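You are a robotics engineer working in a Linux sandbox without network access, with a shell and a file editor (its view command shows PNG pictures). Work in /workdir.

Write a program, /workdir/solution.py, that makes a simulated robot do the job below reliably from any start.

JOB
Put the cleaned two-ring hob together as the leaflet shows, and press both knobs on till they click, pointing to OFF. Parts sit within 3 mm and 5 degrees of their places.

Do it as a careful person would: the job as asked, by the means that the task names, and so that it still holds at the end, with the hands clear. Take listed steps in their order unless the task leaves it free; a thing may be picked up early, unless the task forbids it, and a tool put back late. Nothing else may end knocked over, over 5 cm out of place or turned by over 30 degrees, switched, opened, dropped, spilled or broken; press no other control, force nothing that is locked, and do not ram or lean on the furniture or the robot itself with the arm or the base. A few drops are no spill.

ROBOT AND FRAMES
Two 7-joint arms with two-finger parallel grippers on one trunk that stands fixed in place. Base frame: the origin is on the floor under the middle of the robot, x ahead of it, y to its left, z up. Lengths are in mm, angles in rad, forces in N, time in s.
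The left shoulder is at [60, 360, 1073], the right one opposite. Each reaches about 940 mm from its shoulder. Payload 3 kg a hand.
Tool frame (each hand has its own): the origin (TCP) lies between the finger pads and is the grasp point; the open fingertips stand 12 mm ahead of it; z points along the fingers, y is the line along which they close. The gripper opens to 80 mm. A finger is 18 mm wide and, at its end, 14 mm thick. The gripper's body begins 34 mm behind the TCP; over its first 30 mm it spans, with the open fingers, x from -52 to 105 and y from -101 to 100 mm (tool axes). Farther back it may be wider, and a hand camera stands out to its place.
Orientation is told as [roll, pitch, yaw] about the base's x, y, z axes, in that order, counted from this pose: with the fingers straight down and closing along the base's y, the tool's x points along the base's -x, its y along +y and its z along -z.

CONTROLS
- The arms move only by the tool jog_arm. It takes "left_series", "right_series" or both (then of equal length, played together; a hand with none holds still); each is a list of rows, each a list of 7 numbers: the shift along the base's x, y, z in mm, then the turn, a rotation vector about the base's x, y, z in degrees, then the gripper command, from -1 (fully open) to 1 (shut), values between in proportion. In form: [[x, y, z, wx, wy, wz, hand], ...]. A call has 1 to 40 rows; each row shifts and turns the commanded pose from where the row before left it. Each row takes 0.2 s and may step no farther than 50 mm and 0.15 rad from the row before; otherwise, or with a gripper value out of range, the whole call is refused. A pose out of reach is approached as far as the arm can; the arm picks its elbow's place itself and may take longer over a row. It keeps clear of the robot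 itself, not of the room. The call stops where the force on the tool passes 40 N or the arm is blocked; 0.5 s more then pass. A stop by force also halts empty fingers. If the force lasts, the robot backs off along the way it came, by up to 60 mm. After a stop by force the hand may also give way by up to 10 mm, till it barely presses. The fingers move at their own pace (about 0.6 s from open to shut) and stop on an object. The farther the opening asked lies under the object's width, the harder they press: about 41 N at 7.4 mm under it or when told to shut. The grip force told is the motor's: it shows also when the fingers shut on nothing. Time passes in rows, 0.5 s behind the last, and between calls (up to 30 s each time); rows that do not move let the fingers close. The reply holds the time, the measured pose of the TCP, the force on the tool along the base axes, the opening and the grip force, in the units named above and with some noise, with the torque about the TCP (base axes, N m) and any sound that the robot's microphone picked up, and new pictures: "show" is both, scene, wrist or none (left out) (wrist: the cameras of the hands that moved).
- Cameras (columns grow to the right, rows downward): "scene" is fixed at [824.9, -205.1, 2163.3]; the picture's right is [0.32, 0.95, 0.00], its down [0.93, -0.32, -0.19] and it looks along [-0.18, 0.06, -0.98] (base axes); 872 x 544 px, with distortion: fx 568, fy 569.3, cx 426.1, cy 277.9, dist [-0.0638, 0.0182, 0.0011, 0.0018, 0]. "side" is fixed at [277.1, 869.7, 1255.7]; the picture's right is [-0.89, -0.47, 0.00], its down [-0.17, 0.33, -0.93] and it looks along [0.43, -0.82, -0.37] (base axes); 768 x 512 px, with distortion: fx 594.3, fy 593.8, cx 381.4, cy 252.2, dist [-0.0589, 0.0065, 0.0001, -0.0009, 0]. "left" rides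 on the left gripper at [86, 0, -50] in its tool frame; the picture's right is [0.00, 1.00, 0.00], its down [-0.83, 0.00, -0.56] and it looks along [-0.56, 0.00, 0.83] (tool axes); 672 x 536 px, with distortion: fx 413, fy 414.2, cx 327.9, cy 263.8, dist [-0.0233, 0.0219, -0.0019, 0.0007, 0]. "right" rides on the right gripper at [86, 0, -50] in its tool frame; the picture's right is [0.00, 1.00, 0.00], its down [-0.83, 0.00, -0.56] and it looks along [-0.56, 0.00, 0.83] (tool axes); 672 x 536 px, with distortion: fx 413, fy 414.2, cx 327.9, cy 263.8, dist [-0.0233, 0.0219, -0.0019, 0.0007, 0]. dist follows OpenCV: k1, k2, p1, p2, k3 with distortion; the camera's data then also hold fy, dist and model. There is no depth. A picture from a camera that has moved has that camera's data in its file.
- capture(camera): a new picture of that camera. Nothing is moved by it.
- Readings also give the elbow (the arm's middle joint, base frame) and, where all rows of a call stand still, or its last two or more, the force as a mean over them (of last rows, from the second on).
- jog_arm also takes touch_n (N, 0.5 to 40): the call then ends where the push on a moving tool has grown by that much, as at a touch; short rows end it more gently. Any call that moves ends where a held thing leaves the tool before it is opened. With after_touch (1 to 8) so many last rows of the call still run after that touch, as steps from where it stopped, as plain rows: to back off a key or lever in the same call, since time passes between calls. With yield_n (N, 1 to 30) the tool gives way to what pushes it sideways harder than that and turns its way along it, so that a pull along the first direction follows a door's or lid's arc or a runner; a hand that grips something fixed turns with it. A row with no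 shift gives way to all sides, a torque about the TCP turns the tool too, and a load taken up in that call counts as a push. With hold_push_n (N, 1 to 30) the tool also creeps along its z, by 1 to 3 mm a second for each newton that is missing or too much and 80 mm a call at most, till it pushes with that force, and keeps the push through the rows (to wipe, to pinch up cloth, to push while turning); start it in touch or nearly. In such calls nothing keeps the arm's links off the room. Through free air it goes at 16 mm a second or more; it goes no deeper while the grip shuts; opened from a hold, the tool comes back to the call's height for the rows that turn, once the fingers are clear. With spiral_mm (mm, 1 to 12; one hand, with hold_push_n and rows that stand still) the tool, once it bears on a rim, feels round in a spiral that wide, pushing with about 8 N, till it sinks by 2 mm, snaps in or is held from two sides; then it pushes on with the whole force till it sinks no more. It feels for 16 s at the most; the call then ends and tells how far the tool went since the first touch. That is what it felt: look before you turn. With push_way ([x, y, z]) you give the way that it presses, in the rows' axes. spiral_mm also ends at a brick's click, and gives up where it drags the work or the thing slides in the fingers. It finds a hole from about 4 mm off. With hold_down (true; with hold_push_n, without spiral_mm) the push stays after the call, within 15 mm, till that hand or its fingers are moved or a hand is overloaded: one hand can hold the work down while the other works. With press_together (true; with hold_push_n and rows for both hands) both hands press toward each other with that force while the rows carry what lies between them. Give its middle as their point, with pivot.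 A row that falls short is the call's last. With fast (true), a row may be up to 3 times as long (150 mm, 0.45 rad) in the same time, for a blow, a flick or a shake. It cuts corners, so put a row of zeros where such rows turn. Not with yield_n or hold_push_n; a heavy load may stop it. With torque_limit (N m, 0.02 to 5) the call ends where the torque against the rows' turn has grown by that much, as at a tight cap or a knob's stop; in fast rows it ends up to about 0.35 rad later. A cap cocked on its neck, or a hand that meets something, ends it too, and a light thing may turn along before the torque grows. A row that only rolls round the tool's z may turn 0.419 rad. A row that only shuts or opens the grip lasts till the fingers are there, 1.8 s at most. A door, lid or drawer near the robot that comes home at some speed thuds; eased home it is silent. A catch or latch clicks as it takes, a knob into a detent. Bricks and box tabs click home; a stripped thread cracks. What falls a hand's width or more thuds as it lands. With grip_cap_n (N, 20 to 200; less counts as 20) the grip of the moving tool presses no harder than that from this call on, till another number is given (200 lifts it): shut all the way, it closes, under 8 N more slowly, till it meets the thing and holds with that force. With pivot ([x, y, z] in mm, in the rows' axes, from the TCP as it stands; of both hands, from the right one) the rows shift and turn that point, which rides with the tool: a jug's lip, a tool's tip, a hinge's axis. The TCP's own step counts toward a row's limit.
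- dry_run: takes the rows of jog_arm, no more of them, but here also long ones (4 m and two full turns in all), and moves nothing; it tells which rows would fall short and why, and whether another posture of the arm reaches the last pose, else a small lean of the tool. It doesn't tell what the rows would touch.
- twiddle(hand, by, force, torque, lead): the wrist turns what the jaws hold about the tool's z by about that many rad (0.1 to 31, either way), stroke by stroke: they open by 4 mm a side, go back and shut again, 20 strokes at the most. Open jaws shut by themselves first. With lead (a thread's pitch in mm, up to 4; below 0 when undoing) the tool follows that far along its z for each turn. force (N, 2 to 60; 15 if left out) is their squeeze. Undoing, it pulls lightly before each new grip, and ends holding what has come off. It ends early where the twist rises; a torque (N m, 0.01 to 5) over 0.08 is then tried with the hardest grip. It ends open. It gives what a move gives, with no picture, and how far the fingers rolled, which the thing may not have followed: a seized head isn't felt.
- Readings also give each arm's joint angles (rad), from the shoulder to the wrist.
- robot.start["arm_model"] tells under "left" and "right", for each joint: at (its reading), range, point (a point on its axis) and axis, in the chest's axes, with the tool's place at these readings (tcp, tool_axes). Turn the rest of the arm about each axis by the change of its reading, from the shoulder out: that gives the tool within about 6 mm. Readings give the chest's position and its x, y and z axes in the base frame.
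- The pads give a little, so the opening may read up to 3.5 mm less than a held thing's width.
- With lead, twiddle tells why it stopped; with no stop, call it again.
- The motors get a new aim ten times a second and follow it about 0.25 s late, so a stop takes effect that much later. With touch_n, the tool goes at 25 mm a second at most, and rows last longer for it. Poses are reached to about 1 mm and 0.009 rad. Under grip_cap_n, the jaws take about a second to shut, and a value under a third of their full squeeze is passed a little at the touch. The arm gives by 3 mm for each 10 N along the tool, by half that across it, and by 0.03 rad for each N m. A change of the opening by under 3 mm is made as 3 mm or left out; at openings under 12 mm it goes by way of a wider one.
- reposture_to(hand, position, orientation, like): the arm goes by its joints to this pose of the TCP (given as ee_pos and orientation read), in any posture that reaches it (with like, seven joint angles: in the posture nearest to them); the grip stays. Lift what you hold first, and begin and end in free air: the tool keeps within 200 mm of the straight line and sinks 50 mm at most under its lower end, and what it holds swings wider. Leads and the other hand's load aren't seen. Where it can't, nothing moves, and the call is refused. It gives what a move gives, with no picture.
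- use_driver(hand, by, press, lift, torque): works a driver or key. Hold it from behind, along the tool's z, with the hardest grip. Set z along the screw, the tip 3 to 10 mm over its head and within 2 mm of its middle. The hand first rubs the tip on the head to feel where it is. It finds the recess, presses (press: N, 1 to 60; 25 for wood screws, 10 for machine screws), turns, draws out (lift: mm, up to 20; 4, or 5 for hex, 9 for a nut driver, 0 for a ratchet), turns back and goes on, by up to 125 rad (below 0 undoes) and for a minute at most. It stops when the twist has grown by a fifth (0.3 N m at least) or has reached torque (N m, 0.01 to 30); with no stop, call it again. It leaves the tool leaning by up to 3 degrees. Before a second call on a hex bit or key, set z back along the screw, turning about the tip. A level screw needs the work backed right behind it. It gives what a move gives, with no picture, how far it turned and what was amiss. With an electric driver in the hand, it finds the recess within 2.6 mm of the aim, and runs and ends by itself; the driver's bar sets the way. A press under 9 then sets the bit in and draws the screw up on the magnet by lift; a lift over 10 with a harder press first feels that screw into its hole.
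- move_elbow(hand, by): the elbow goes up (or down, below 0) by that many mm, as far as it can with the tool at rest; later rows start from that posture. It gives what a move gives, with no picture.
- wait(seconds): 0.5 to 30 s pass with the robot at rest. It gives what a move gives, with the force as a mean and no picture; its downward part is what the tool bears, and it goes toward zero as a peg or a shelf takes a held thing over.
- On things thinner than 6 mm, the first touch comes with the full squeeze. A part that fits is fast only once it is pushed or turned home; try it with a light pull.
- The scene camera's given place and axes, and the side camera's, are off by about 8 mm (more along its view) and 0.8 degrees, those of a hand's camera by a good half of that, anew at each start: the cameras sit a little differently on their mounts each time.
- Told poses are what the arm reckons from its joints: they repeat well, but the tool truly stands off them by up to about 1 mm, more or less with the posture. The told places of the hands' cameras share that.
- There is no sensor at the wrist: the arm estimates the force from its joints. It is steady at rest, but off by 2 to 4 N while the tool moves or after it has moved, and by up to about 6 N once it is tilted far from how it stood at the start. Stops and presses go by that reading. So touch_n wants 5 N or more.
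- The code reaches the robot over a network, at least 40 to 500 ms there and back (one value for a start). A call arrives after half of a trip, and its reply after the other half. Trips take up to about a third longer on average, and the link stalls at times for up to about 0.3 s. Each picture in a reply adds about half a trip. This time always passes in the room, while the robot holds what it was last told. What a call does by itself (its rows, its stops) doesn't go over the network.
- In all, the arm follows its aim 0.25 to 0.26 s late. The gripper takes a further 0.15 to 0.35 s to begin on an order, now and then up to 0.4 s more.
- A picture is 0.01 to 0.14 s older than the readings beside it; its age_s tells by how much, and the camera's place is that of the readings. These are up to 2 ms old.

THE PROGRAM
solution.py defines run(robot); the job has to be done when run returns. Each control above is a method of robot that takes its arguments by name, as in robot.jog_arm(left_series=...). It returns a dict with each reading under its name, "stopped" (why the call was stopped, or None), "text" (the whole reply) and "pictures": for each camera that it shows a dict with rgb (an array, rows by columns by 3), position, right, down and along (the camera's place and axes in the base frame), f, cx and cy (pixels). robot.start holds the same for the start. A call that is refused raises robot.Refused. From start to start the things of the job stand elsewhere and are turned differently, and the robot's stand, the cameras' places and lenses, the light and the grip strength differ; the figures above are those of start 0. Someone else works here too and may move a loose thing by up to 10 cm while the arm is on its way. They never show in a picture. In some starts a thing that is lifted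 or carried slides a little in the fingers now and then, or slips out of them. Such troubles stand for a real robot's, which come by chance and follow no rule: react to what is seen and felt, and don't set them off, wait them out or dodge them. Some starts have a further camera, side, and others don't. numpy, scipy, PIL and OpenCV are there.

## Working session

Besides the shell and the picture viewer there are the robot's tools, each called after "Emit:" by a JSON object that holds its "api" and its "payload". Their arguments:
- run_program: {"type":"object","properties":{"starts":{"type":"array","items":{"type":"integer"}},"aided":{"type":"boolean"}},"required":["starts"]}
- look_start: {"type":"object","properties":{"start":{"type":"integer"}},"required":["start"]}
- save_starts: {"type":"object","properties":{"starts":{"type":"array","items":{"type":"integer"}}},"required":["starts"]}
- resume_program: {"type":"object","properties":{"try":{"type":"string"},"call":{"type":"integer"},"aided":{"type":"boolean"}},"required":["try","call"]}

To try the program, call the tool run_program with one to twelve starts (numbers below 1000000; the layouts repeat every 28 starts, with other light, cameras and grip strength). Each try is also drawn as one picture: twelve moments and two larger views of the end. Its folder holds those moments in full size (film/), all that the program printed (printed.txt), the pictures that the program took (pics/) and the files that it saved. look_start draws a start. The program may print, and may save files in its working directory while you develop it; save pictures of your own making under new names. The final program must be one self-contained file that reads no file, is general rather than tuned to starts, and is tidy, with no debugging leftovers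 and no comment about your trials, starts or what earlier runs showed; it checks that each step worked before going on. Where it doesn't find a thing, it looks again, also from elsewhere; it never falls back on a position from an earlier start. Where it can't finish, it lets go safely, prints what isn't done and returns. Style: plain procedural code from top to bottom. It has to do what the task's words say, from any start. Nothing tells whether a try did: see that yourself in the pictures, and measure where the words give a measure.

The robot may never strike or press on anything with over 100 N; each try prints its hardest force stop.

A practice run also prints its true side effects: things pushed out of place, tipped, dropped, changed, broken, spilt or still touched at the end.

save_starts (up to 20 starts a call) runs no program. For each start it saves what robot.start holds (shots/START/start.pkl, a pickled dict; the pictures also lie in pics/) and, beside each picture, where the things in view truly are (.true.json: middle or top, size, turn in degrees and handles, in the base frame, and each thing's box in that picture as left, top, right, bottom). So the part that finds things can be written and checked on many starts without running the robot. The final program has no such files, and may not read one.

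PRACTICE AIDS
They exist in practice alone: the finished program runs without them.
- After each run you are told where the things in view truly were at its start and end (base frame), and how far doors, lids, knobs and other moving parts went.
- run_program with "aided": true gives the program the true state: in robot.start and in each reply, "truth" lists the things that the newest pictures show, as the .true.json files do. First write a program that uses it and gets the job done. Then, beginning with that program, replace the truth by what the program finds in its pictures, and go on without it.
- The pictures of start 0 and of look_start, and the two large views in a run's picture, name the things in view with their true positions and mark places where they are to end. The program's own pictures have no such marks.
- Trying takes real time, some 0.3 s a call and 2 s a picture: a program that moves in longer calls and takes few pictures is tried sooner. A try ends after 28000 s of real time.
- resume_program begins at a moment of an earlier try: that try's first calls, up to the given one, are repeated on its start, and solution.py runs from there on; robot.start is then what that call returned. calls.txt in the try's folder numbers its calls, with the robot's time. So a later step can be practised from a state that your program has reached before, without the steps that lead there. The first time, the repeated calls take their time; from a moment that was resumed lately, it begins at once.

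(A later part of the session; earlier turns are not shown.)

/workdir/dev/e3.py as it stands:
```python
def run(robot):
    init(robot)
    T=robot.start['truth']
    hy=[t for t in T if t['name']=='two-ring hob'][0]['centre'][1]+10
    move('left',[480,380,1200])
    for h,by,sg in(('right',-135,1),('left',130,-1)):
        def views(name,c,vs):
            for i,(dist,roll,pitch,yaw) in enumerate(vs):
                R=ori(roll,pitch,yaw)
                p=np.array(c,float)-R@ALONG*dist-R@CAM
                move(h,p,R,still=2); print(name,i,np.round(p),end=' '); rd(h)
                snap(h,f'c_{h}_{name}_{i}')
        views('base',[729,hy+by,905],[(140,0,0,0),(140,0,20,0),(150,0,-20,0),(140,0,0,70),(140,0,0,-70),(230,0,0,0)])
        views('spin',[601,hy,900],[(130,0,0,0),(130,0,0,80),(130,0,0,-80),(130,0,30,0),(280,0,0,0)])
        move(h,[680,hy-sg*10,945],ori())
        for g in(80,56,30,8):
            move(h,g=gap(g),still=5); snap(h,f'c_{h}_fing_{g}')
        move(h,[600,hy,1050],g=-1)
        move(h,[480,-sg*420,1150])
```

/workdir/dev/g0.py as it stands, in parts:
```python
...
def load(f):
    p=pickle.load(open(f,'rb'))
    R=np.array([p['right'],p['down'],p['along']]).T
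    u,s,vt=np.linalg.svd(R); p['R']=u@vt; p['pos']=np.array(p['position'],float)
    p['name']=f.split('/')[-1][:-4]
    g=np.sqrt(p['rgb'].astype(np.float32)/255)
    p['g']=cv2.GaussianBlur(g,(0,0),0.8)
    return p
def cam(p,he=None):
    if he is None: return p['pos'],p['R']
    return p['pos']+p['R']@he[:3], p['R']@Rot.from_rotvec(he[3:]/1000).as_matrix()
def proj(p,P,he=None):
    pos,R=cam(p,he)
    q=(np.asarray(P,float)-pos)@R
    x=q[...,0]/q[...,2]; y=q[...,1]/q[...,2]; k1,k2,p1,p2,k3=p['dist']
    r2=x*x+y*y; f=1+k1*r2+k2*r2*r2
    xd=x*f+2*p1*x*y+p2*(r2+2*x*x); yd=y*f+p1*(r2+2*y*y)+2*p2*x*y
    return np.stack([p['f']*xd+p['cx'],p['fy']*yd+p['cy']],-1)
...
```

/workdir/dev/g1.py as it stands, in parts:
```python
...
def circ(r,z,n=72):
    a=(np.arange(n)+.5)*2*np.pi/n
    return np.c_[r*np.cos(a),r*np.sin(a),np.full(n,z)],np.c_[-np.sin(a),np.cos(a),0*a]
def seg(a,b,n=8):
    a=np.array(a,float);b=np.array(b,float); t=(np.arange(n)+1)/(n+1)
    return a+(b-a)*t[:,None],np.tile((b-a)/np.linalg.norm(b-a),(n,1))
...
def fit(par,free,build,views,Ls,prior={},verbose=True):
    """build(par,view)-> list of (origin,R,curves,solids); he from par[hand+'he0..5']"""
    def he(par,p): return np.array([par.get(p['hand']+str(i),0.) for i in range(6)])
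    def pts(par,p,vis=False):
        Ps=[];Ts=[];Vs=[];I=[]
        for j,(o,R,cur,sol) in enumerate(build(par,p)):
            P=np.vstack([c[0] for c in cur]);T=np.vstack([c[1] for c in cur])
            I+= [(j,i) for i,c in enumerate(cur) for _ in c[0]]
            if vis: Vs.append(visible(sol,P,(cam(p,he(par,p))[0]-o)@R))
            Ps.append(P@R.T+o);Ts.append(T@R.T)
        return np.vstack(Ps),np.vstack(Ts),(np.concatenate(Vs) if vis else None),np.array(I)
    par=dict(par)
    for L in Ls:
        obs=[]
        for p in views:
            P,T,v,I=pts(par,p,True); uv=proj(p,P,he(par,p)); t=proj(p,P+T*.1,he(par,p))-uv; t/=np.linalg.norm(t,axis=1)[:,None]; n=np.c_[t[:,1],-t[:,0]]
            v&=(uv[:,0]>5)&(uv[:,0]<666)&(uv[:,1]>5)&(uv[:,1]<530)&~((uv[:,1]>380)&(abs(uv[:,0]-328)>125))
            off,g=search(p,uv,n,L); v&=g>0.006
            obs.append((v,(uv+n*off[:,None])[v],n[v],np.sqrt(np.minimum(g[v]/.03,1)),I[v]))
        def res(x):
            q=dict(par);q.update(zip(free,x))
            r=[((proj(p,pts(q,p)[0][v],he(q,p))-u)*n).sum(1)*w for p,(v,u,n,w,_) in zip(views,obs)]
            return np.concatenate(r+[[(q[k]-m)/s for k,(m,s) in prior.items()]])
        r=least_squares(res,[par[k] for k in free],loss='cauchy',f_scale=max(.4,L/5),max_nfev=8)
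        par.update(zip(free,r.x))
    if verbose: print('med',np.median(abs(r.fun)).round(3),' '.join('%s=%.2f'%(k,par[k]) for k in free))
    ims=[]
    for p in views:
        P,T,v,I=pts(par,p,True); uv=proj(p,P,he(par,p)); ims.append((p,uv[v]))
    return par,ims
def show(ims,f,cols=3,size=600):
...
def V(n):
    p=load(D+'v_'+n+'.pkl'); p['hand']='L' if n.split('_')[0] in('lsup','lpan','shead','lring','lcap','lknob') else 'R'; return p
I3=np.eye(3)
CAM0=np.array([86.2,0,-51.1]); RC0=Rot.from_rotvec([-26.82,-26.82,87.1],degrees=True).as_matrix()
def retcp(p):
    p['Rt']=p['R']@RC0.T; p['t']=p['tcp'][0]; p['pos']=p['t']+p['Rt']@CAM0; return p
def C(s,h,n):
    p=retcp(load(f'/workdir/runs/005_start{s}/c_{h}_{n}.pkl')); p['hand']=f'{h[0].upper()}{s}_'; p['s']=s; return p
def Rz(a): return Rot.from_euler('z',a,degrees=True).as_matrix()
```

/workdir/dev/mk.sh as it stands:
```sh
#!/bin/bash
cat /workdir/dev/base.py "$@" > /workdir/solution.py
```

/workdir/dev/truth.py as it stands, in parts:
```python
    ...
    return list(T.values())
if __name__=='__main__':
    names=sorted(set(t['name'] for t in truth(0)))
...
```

```bash
cd /workdir; cat > dev/fit_hob.py <<'E'
import sys; sys.path.insert(0,'/workdir/dev')
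from g1 import *
import g1
HY={0:-130,1:-80,2:-80,10:-180}
def base(q,k,o):
    R,Ri,Ro,h,ht=q[k+'R'],q[k+'Ri'],q[k+'Ro'],q['h'],q['ht']
    Rt=q[k+'Rt']; h2=q['h2']
    return (o+[0,q[k+'y'],0],I3,[circ(R,h,48),circ(Rt,h2,48),circ(Ri,ht,36),circ(Ro,ht,36)],[(0,h,0,0,R,R),(h,h2,0,0,R,Rt),(h2,ht,Ri,Ri,Ro,Ro)])
def wash(q,k,o):
    return (o+[q['wx'],k*q['wy'],0],I3,[circ(q['wr'],q['wh'],36)],[(0,q['wh'],0,0,q['wr'],q['wr']),(0,13,0,0,3.5,3.5)])
def fing(q,p):
    cur=[]
    for s in(1,-1):
        P=lambda x,dy,z:[x,s*(p['gap']/2+dy),z]
        w=q['fw']
        cur+=[seg(P(q['fxt'],1.5,q['fzt']),P(q['fxt'],8,q['fzt']),6),seg(P(w,q['fb'],q['fzr']+14),P(w,q['fb'],q['fzr']),8),seg(P(-w,1,q['fzr']),P(-w,7,q['fzr']),6),seg(P(w,q['fc'],q['fzr']),P(-w,q['fc'],q['fzr']),8)]
    return (p['t'],p['Rt'],cur,[])
def build(q,p):
    n=p['name']; k=p['hand']; o=np.array([q[k+'x'],q[k+'y'],q[k+'z']])
    if 'fing' in n: return [fing(q,p)]
    if 'base' in n: return [base(q,'s' if k[0]=='R' else 'l',o)]
    return [wash(q,1,o),wash(q,-1,o)]
G=dict(h=2.5,h2=6,ht=17,sy=-135,ly=130,sR=33,sRt=31,lR=39,lRt=37,sRi=10,sRo=13,lRi=12,lRo=15,wx=-128,wy=39,wr=10.7,wh=.8,fw=8.5,fxt=7.5,fzt=11.5,fb=9.4,fzr=-4.7,fc=8)
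if __name__=='__main__':
  src=open('/workdir/dev/g1.py').read().replace("&~((uv[:,1]>380)&(abs(uv[:,0]-328)>125))","&(('fing' in p['name'])|~((uv[:,1]>380)&(abs(uv[:,0]-328)>125)))")
  exec(src,g1.__dict__); fit=g1.fit
  ALL=dict(G); VV=[]; PR={}
  for s in(0,1,2,10):
    for h in('left','right'):
        k=f'{h[0].upper()}{s}_'
        par=dict(G); par.update({k+'x':729,k+'y':HY[s],k+'z':898}); par.update({k+str(i):0. for i in range(6)})
        pr={k+str(i):(0,4 if i<3 else 8) for i in range(6)}
        free=[x for x in par if x.startswith(k)]
        vs=[C(s,h,f'fing_{g}') for g in(80,56,30,8)]+[C(s,h,f'base_{i}') for i in range(6)]+[C(s,h,f'spin_{i}') for i in range(5)]
        # coarse: shift search on the finger picture
        best=None
        p=vs[2]; o,R,cur,_=fing(par,p); P=np.vstack([c[0] for c in cur])@R.T+o; T=np.vstack([c[1] for c in cur])@R.T
        uv=proj(p,P); t=proj(p,P+T*.1)-uv; t/=np.linalg.norm(t,axis=1)[:,None]
        g=cv2.GaussianBlur(p['g'].mean(2),(0,0),1.5); gx=cv2.Sobel(g,-1,1,0); gy=cv2.Sobel(g,-1,0,1)
        for du in range(-35,36):
            for dv in range(-35,36):
                u=np.round(uv+[du,dv]).astype(int); u[:,1]=np.clip(u[:,1],0,535)
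                sc=np.sqrt(abs(gx[u[:,1],u[:,0]]*t[:,1]-gy[u[:,1],u[:,0]]*t[:,0])).sum()
                if best is None or sc>best[0]: best=(sc,du,dv)
        par[k+'0']=-best[1]/4.6; par[k+'1']=-best[2]/4.6
        par,ims=fit(par,free[3:],build,vs[:4],[10,8,6,4],pr,False)
        par,ims=fit(par,free[:3],build,vs[4:],[10,8,6],pr,False)
        par,ims=fit(par,free,build,vs,[6,4,3,2,2],pr)
        ALL.update({x:par[x] for x in free}); VV+=vs; PR.update(pr)
  pickle.dump(ALL,open('/tmp/all0.pkl','wb'))
  PR.update(sy=(-135,.001),ly=(130,.001),fzt=(11.5,.001),wh=(.8,.01))
  for it in range(2):
    ALL,ims=fit(ALL,list(G),build,VV,[2.5],PR)
    for j in range(8):
        vs=VV[j*15:j*15+15]; k=vs[0]['hand']; ALL,_=fit(ALL,[x for x in ALL if x.startswith(k)],build,vs,[2.5,2],PR,it==1)
  pickle.dump(ALL,open('/tmp/all.pkl','wb'))
  show([ims[i] for i in(2,4,6,10,47,49,52,56)],'/tmp/a.png',4,460)
E
time python3 dev/fit_hob.py
```

```text
med 0.602 L0_x=729.30 L0_y=-129.87 L0_z=899.62 L0_0=7.42 L0_1=1.10 L0_2=3.64 L0_3=-9.00 L0_4=2.04 L0_5=7.97
med 0.571 R0_x=729.05 R0_y=-130.30 R0_z=898.41 R0_0=0.99 R0_1=-0.10 R0_2=1.89 R0_3=-9.46 R0_4=-10.84 R0_5=2.02
med 0.45 L1_x=729.02 L1_y=-79.98 L1_z=899.22 L1_0=3.25 L1_1=0.71 L1_2=0.19 L1_3=0.72 L1_4=-2.28 L1_5=11.18
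med 0.516 R1_x=728.83 R1_y=-79.65 R1_z=898.96 R1_0=0.06 R1_1=3.59 R1_2=-0.57 R1_3=-7.96 R1_4=2.86 R1_5=-2.17
med 0.483 L2_x=728.42 L2_y=-79.98 L2_z=898.31 L2_0=1.94 L2_1=-2.57 L2_2=4.00 L2_3=-12.49 L2_4=1.26 L2_5=10.18
med 0.511 R2_x=728.95 R2_y=-79.33 R2_z=899.07 R2_0=-2.89 R2_1=0.52 R2_2=2.12 R2_3=-4.16 R2_4=-2.79 R2_5=-12.43
med 0.552 L10_x=729.05 L10_y=-178.72 L10_z=895.86 L10_0=7.14 L10_1=-10.90 L10_2=-2.64 L10_3=-3.52 L10_4=4.82 L10_5=-0.57
med 0.617 R10_x=728.97 R10_y=-180.54 R10_z=899.26 R10_0=-0.76 R10_1=-1.34 R10_2=6.33 R10_3=-15.54 R10_4=0.32 R10_5=-0.76
med 0.463 h=2.44 h2=5.90 ht=16.94 sy=-135.00 ly=130.00 sR=33.25 sRt=31.06 lR=39.16 lRt=37.00 sRi=10.17 sRo=13.10 lRi=12.10 lRo=15.10 wx=-127.89 wy=39.11 wr=10.72 wh=0.89 fw=8.25 fxt=7.23 fzt=11.50 fb=9.29 fzr=-4.78 fc=7.88
med 0.403 h=2.46 h2=5.79 ht=16.91 sy=-135.00 ly=130.00 sR=33.37 sRt=31.16 lR=39.25 lRt=37.03 sRi=10.18 sRo=13.17 lRi=12.12 lRo=15.16 wx=-127.83 wy=39.23 wr=10.73 wh=0.90 fw=8.16 fxt=7.20 fzt=11.50 fb=9.24 fzr=-4.82 fc=7.78
med 0.478 L0_x=729.30 L0_y=-129.86 L0_z=899.39 L0_0=7.27 L0_1=1.54 L0_2=3.66 L0_3=-4.88 L0_4=3.23 L0_5=6.70
med 0.379 R0_x=728.91 R0_y=-130.35 R0_z=897.92 R0_0=0.92 R0_1=0.32 R0_2=1.56 R0_3=-4.02 R0_4=-10.68 R0_5=2.57
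med 0.335 L1_x=728.97 L1_y=-79.90 L1_z=899.02 L1_0=3.57 L1_1=0.56 L1_2=-0.34 L1_3=1.14 L1_4=-3.67 L1_5=7.31
med 0.349 R1_x=728.75 R1_y=-79.73 R1_z=898.56 R1_0=-0.34 R1_1=3.70 R1_2=-1.11 R1_3=-4.77 R1_4=4.88 R1_5=-0.73
med 0.418 L2_x=728.36 L2_y=-79.94 L2_z=898.19 L2_0=1.88 L2_1=-1.86 L2_2=3.96 L2_3=-6.43 L2_4=2.02 L2_5=9.54
med 0.341 R2_x=728.83 R2_y=-79.29 R2_z=898.72 R2_0=-2.97 R2_1=0.80 R2_2=1.73 R2_3=-0.03 R2_4=-2.38 R2_5=-10.76
med 0.555 L10_x=728.93 L10_y=-178.45 L10_z=895.90 L10_0=7.53 L10_1=-10.10 L10_2=-2.52 L10_3=1.08 L10_4=2.79 L10_5=0.97
med 0.389 R10_x=728.95 R10_y=-180.37 R10_z=898.77 R10_0=-0.90 R10_1=-0.42 R10_2=6.34 R10_3=-7.54 R10_4=2.12 R10_5=-0.48
real	0m23.137s
user	0m35.643s
sys	0m0.542s
```

View /tmp/a.png

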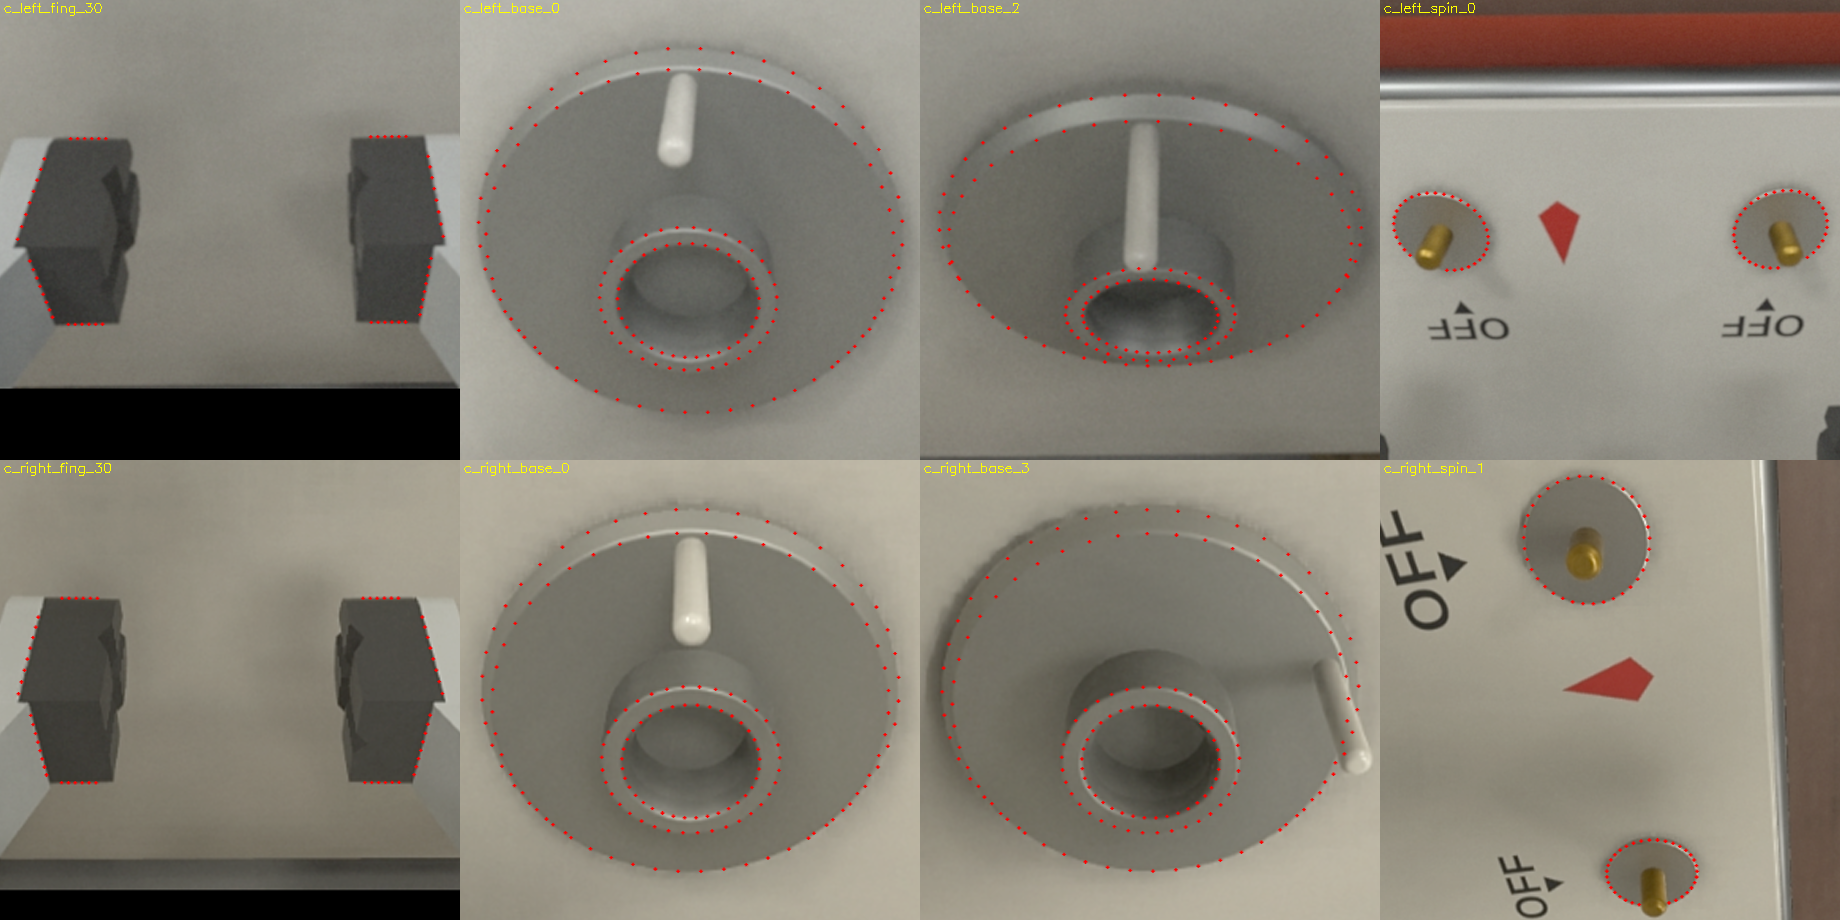

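```bash
cd /workdir; cat > /tmp/t.py <<'E'
import sys; sys.path.insert(0,'/workdir/dev')
from fit_hob import *
src=open('/workdir/dev/g1.py').read().replace("&~((uv[:,1]>380)&(abs(uv[:,0]-328)>125))","&(('fing' in p['name'])|~((uv[:,1]>380)&(abs(uv[:,0]-328)>125)))")
exec(src,g1.__dict__); fit=g1.fit
ALL=pickle.load(open('/tmp/all.pkl','rb'))
VV=[];PR={}
for s in(0,1,2,10):
  for h in('left','right'):
    vs=[C(s,h,f'fing_{g}') for g in(80,56,30,8)]+[C(s,h,f'base_{i}') for i in range(6)]+[C(s,h,f'spin_{i}') for i in range(5)]
    off=np.mean([p['position']-p['pos'] for p in vs[3:]],0)
    for p in vs: p['pos']=p['position']-off; p['t']=p['pos']-p['Rt']@CAM0
    k=vs[0]['hand']; PR.update({k+str(i):(0,4 if i<3 else 8) for i in range(6)}); VV+=vs
    ALL,ims=fit(ALL,[x for x in ALL if x.startswith(k)],build,vs,[6,4,2.5,2],PR); print('   off',off.round(2))
    if k=='L10_': show([ims[i] for i in(0,2,4,6,7,8,10,11)],'/tmp/a.png',4,400)
E
python3 /tmp/t.py
```

```text
med 0.422 L0_x=729.26 L0_y=-129.87 L0_z=899.16 L0_0=7.26 L0_1=1.88 L0_2=3.71 L0_3=-2.18 L0_4=2.96 L0_5=7.10
   off [ 0.62  1.35 -0.4 ]
med 0.375 R0_x=728.93 R0_y=-130.47 R0_z=897.95 R0_0=0.97 R0_1=0.26 R0_2=1.60 R0_3=-4.92 R0_4=-11.97 R0_5=1.82
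   off [-0.02  0.36  0.1 ]
med 0.358 L1_x=728.93 L1_y=-79.95 L1_z=899.01 L1_0=3.66 L1_1=0.44 L1_2=-0.35 L1_3=0.03 L1_4=-4.62 L1_5=7.44
   off [-0.9   0.63 -0.5 ]
med 0.386 R1_x=728.77 R1_y=-79.65 R1_z=898.31 R1_0=-0.47 R1_1=3.96 R1_2=-1.02 R1_3=-2.86 R1_4=5.81 R1_5=-1.88
   off [-0.12  0.04  0.09]
med 0.345 L2_x=728.44 L2_y=-79.72 L2_z=898.20 L2_0=1.60 L2_1=-1.79 L2_2=4.12 L2_3=-6.57 L2_4=5.35 L2_5=9.41
   off [-1.04 -0.76 -0.48]
med 0.357 R2_x=728.87 R2_y=-79.31 R2_z=898.79 R2_0=-2.97 R2_1=0.87 R2_2=1.75 R2_3=0.23 R2_4=-2.02 R2_5=-10.38
   off [-0.12 -0.25  0.12]
med 0.624 L10_x=729.05 L10_y=-178.47 L10_z=895.42 L10_0=9.66 L10_1=-10.61 L10_2=-1.63 L10_3=-3.52 L10_4=-17.15 L10_5=1.00
   off [-0.63 -0.9  -0.47]
med 0.389 R10_x=728.97 R10_y=-180.23 R10_z=898.76 R10_0=-0.97 R10_1=-0.26 R10_2=6.46 R10_3=-6.72 R10_4=3.20 R10_5=-0.59
   off [-0.09 -0.15  0.1 ]
```

View /tmp/a.png

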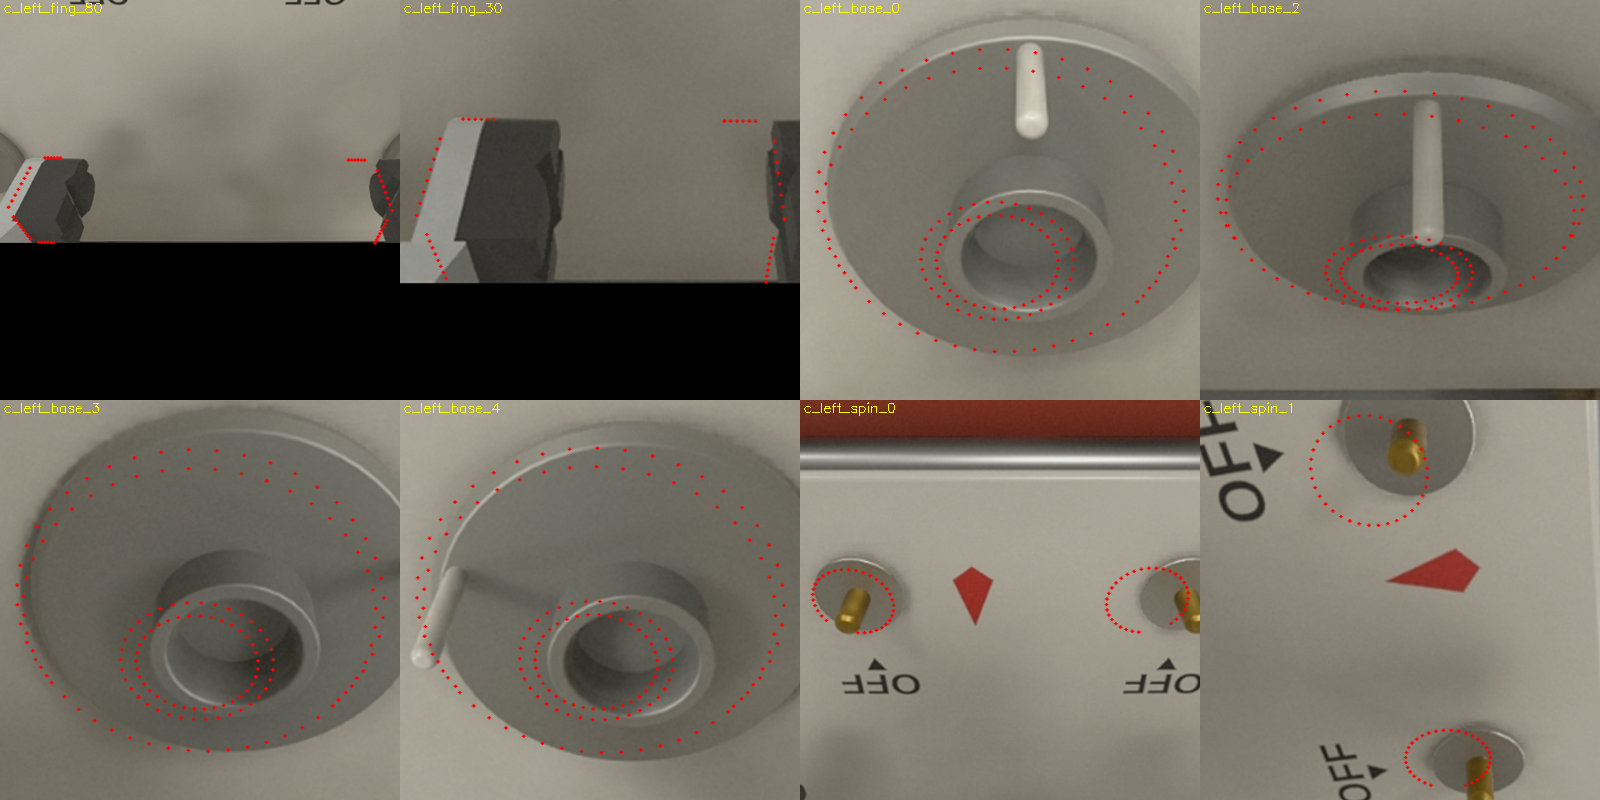

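```bash
cd /workdir; cat >> dev/g1.py <<'E'
HE0=dict(zip(['L%d'%i for i in range(6)]+['R%d'%i for i in range(6)],[7.26,1.88,3.71,-2.2,3.0,7.1,.97,.26,1.6,-4.9,-12,1.8]))
def W(n): return retcp(V(n))
def he0(p): return np.array([HE0[p['hand']+str(i)] for i in range(6)])
def section(p,c,f,half=40,zr=(-3,32),res=.1,ang=None):
    # warp onto the vertical plane through the axis, facing the camera, with a mm grid
    o,_=cam(p,he0(p)); d=np.array(c[:2])-o[:2]; d/=np.linalg.norm(d)
    if ang is not None: d=np.array([np.cos(ang),np.sin(ang)])
    u=np.array([-d[1],d[0],0]); a=np.arange(-half,half,res); z=np.arange(zr[1],zr[0],-res)
    P=np.array(c)+a[None,:,None]*u+z[:,None,None]*np.array([0,0,1.])
    uv=proj(p,P,he0(p)).astype(np.float32); im=cv2.remap((255*(p['rgb'][:,:,::-1]/255.)**.6).astype(np.uint8),uv[...,0],uv[...,1],cv2.INTER_CUBIC)
    st=5 if half<50 else 10
    for x in range(-half//st*st,half,st):
        for y in range(0,zr[1],st):
            cv2.drawMarker(im,(int((x+half)/res),int((zr[1]-y)/res)),(0,0,255) if x==0 or y==0 else (0,255,255),0,5)
    cv2.putText(im,p['name'],(3,12),0,.45,(0,255,255),1)
    return im
E
cat > /tmp/t.py <<'E'
import sys; sys.path.insert(0,'/workdir/dev')
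from g1 import *
def head(q,k):
    Ro,Ri,Rf,Rd=q[k+'Ro'],q[k+'Ri'],q[k+'Rf'],q[k+'Rd']; zf,zw=q['zf'],q['zw']
    fo,fi,ft,fb,fl=q['fo'],q['fi'],q['ft'],q['fb'],q['fl']
    cur=[circ(Ro,26),circ(Ri,26),circ(Rf,zf),circ(Rd,zf,36),circ(Ro,zw)]
    for s in(1,-1):
        cur+=[seg([Ro+1,s*fo,ft],[Ro+fl,s*fo,ft]),seg([Ro+1,s*fi,ft],[Ro+fl,s*fi,ft]),seg([Ro+fl,s*fi,ft],[Ro+fl,s*fo,ft],2),seg([Ro+fl,s*fo,ft],[Ro+fl,s*fo,fb],4)]
    return (np.array([q[k+'x'],q[k+'y'],q[k+'z']]),Rz(q[k+'a']),cur,[(zf,26,Rf,Ri,Ro,Ro),(zw-4,zf,0,0,Ro-3,Ro)])
def build(q,p):
    n=p['name']
    if 'lhead' in n: return [head(q,'l')]
    if 'shead' in n: return [head(q,'s')]
par=dict(lx=577.9,ly=-646,lz=823,la=167,sx=601.7,sy=448,sz=823,sa=87,lRo=30,lRi=26,lRf=25,lRd=8.5,sRo=24,sRi=20,sRf=19,sRd=6.5,zf=18,zw=17.5,fo=6.3,fi=3.7,ft=21,fb=13,fl=10,**HE0)
views=[W(n) for n in['lhead_0','lhead_1','lhead_2','lhead_3','shead_0','shead_1','shead_2','shead_3']]
par,ims=fit(par,['lx','ly','lz','sx','sy','sz'],build,views,[6,4,3])
par,ims=fit(par,[k for k in par if k not in HE0 and k!='fb'],build,views,[4,3,2,2])
o=[section(views[2],[par['lx'],par['ly'],par['lz']],0,45),section(views[3],[par['lx'],par['ly'],par['lz']],0,45),section(views[6],[par['sx'],par['sy'],par['sz']],0,45),section(views[7],[par['sx'],par['sy'],par['sz']],0,45)]
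# rings, caps, knob
def ring(q,k): return (np.array([q[k+'x'],q[k+'y'],q[k+'z']]),I3,[circ(q[k+'Ro'],19),circ(q[k+'Ri'],19),circ(q[k+'Rb'],q['zb'])],[(q['zb'],19,q[k+'Ri'],q[k+'Ri'],q[k+'Rb'],q[k+'Ro'])])
par=dict(sx=684,sy=-842,sz=820,sRo=23.5,sRi=13,sRb=23.5,zb=8,lx=719,ly=362,lz=823,lRo=29.5,lRi=19,lRb=29.5,**HE0)
views=[W(n) for n in['sring_0','sring_1','knob_2','knob_3','lring_0','lring_1','lring_2','shead_2']]
def build(q,p): return [ring(q,'s' if p['hand']=='R' else 'l')]
par,ims2=fit(par,[k for k in par if k not in HE0],build,views,[4,3,2,2])
o+=[section(views[1],[par['sx'],par['sy'],par['sz']],0,45),section(views[3],[par['sx'],par['sy'],par['sz']],0,45)]
def cap(q,k): return (np.array([q[k+'x'],q[k+'y'],q[k+'z']]),I3,[circ(q[k+'Ro'],14),circ(q[k+'Rb'],q['zb'])],[(q['zb'],14,0,0,q[k+'Rb'],q[k+'Ro'])])
par=dict(sx=692,sy=-675,sz=823,sRo=23.5,sRb=24,zb=6,lx=784,ly=406,lz=823,lRo=29.5,lRb=30,**HE0)
views=[W(n) for n in['scap_0','scap_1','lhead_2','lcap_0','lcap_1','lring_0']]
def build(q,p): return [cap(q,'s' if p['hand']=='R' else 'l')]
par,ims3=fit(par,[k for k in par if k not in HE0],build,views,[4,3,2,2])
o+=[section(views[1],[par['sx'],par['sy'],par['sz']],0,45),section(views[2],[par['sx'],par['sy'],par['sz']],0,45)]
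def knob(q):
    w,l,h=q['w'],q['l'],q['h']
    cur=[circ(q['R0_'],q['z0'],48),circ(q['R1_'],h,48),seg([-l,w,29],[l,w,29]),seg([-l,-w,29],[l,-w,29]),seg([-l,-w,29],[-l,w,29],3),seg([l,-w,29],[l,w,29],3)]
    cur+=[seg([q['m0'],s*q['mw'],29],[q['m1'],s*q['mw'],29],5) for s in(1,-1)]+[seg([m,-q['mw'],29],[m,q['mw'],29],2) for m in(q['m0'],q['m1'])]
    return (np.array([q['x'],q['y'],q['z']]),Rz(q['a']),cur,[(0,h,0,0,q['R0_'],q['R1_'])])
par=dict(x=594,y=-792,z=820,a=181,w=6,l=16,h=13,R0_=18.5,R1_=16.5,z0=0,m0=1,m1=14,mw=1.7,**HE0)
views=[W(n) for n in['knob_0','knob_1','knob_2','knob_3']]
par,ims4=fit(par,[k for k in par if k not in HE0 and k!='z0'],lambda q,p:[knob(q)],views,[4,3,2,2])
o+=[section(views[2],[par['x'],par['y'],par['z']],0,45),section(views[3],[par['x'],par['y'],par['z']],0,45)]
cv2.imwrite('/tmp/b.png',np.vstack([np.hstack(o[i:i+2]) for i in range(0,len(o),2)]))
show([ims[i] for i in(0,2,4,6)]+[ims2[i] for i in(0,1,5,6)]+[ims3[i] for i in(0,1,3,4)]+ims4,'/tmp/a.png',4,380)
E
python3 /tmp/t.py
```

```text
med 0.874 lx=578.20 ly=-646.86 lz=822.39 sx=602.52 sy=449.11 sz=822.98
med 0.454 lx=577.82 ly=-646.66 lz=822.15 la=166.98 sx=602.30 sy=449.04 sz=823.14 sa=86.29 lRo=29.29 lRi=25.67 lRf=24.46 lRd=8.26 sRo=23.28 sRi=20.07 sRf=18.65 sRd=6.26 zf=18.20 zw=17.47 fo=6.43 fi=3.56 ft=21.02 fl=9.85
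med 0.601 sx=684.09 sy=-842.56 sz=818.55 sRo=23.33 sRi=13.89 sRb=23.68 zb=8.87 lx=719.71 ly=362.41 lz=822.69 lRo=29.43 lRi=19.41 lRb=29.74
med 0.34 sx=692.70 sy=-675.79 sz=820.38 sRo=23.31 sRb=23.69 zb=7.48 lx=784.97 ly=406.08 lz=821.64 lRo=29.49 lRb=29.38
med 0.525 x=594.06 y=-792.89 z=819.07 a=181.00 w=5.55 l=15.13 h=12.85 R0_=18.34 R1_=16.62 m0=1.66 m1=14.39 mw=1.70
```

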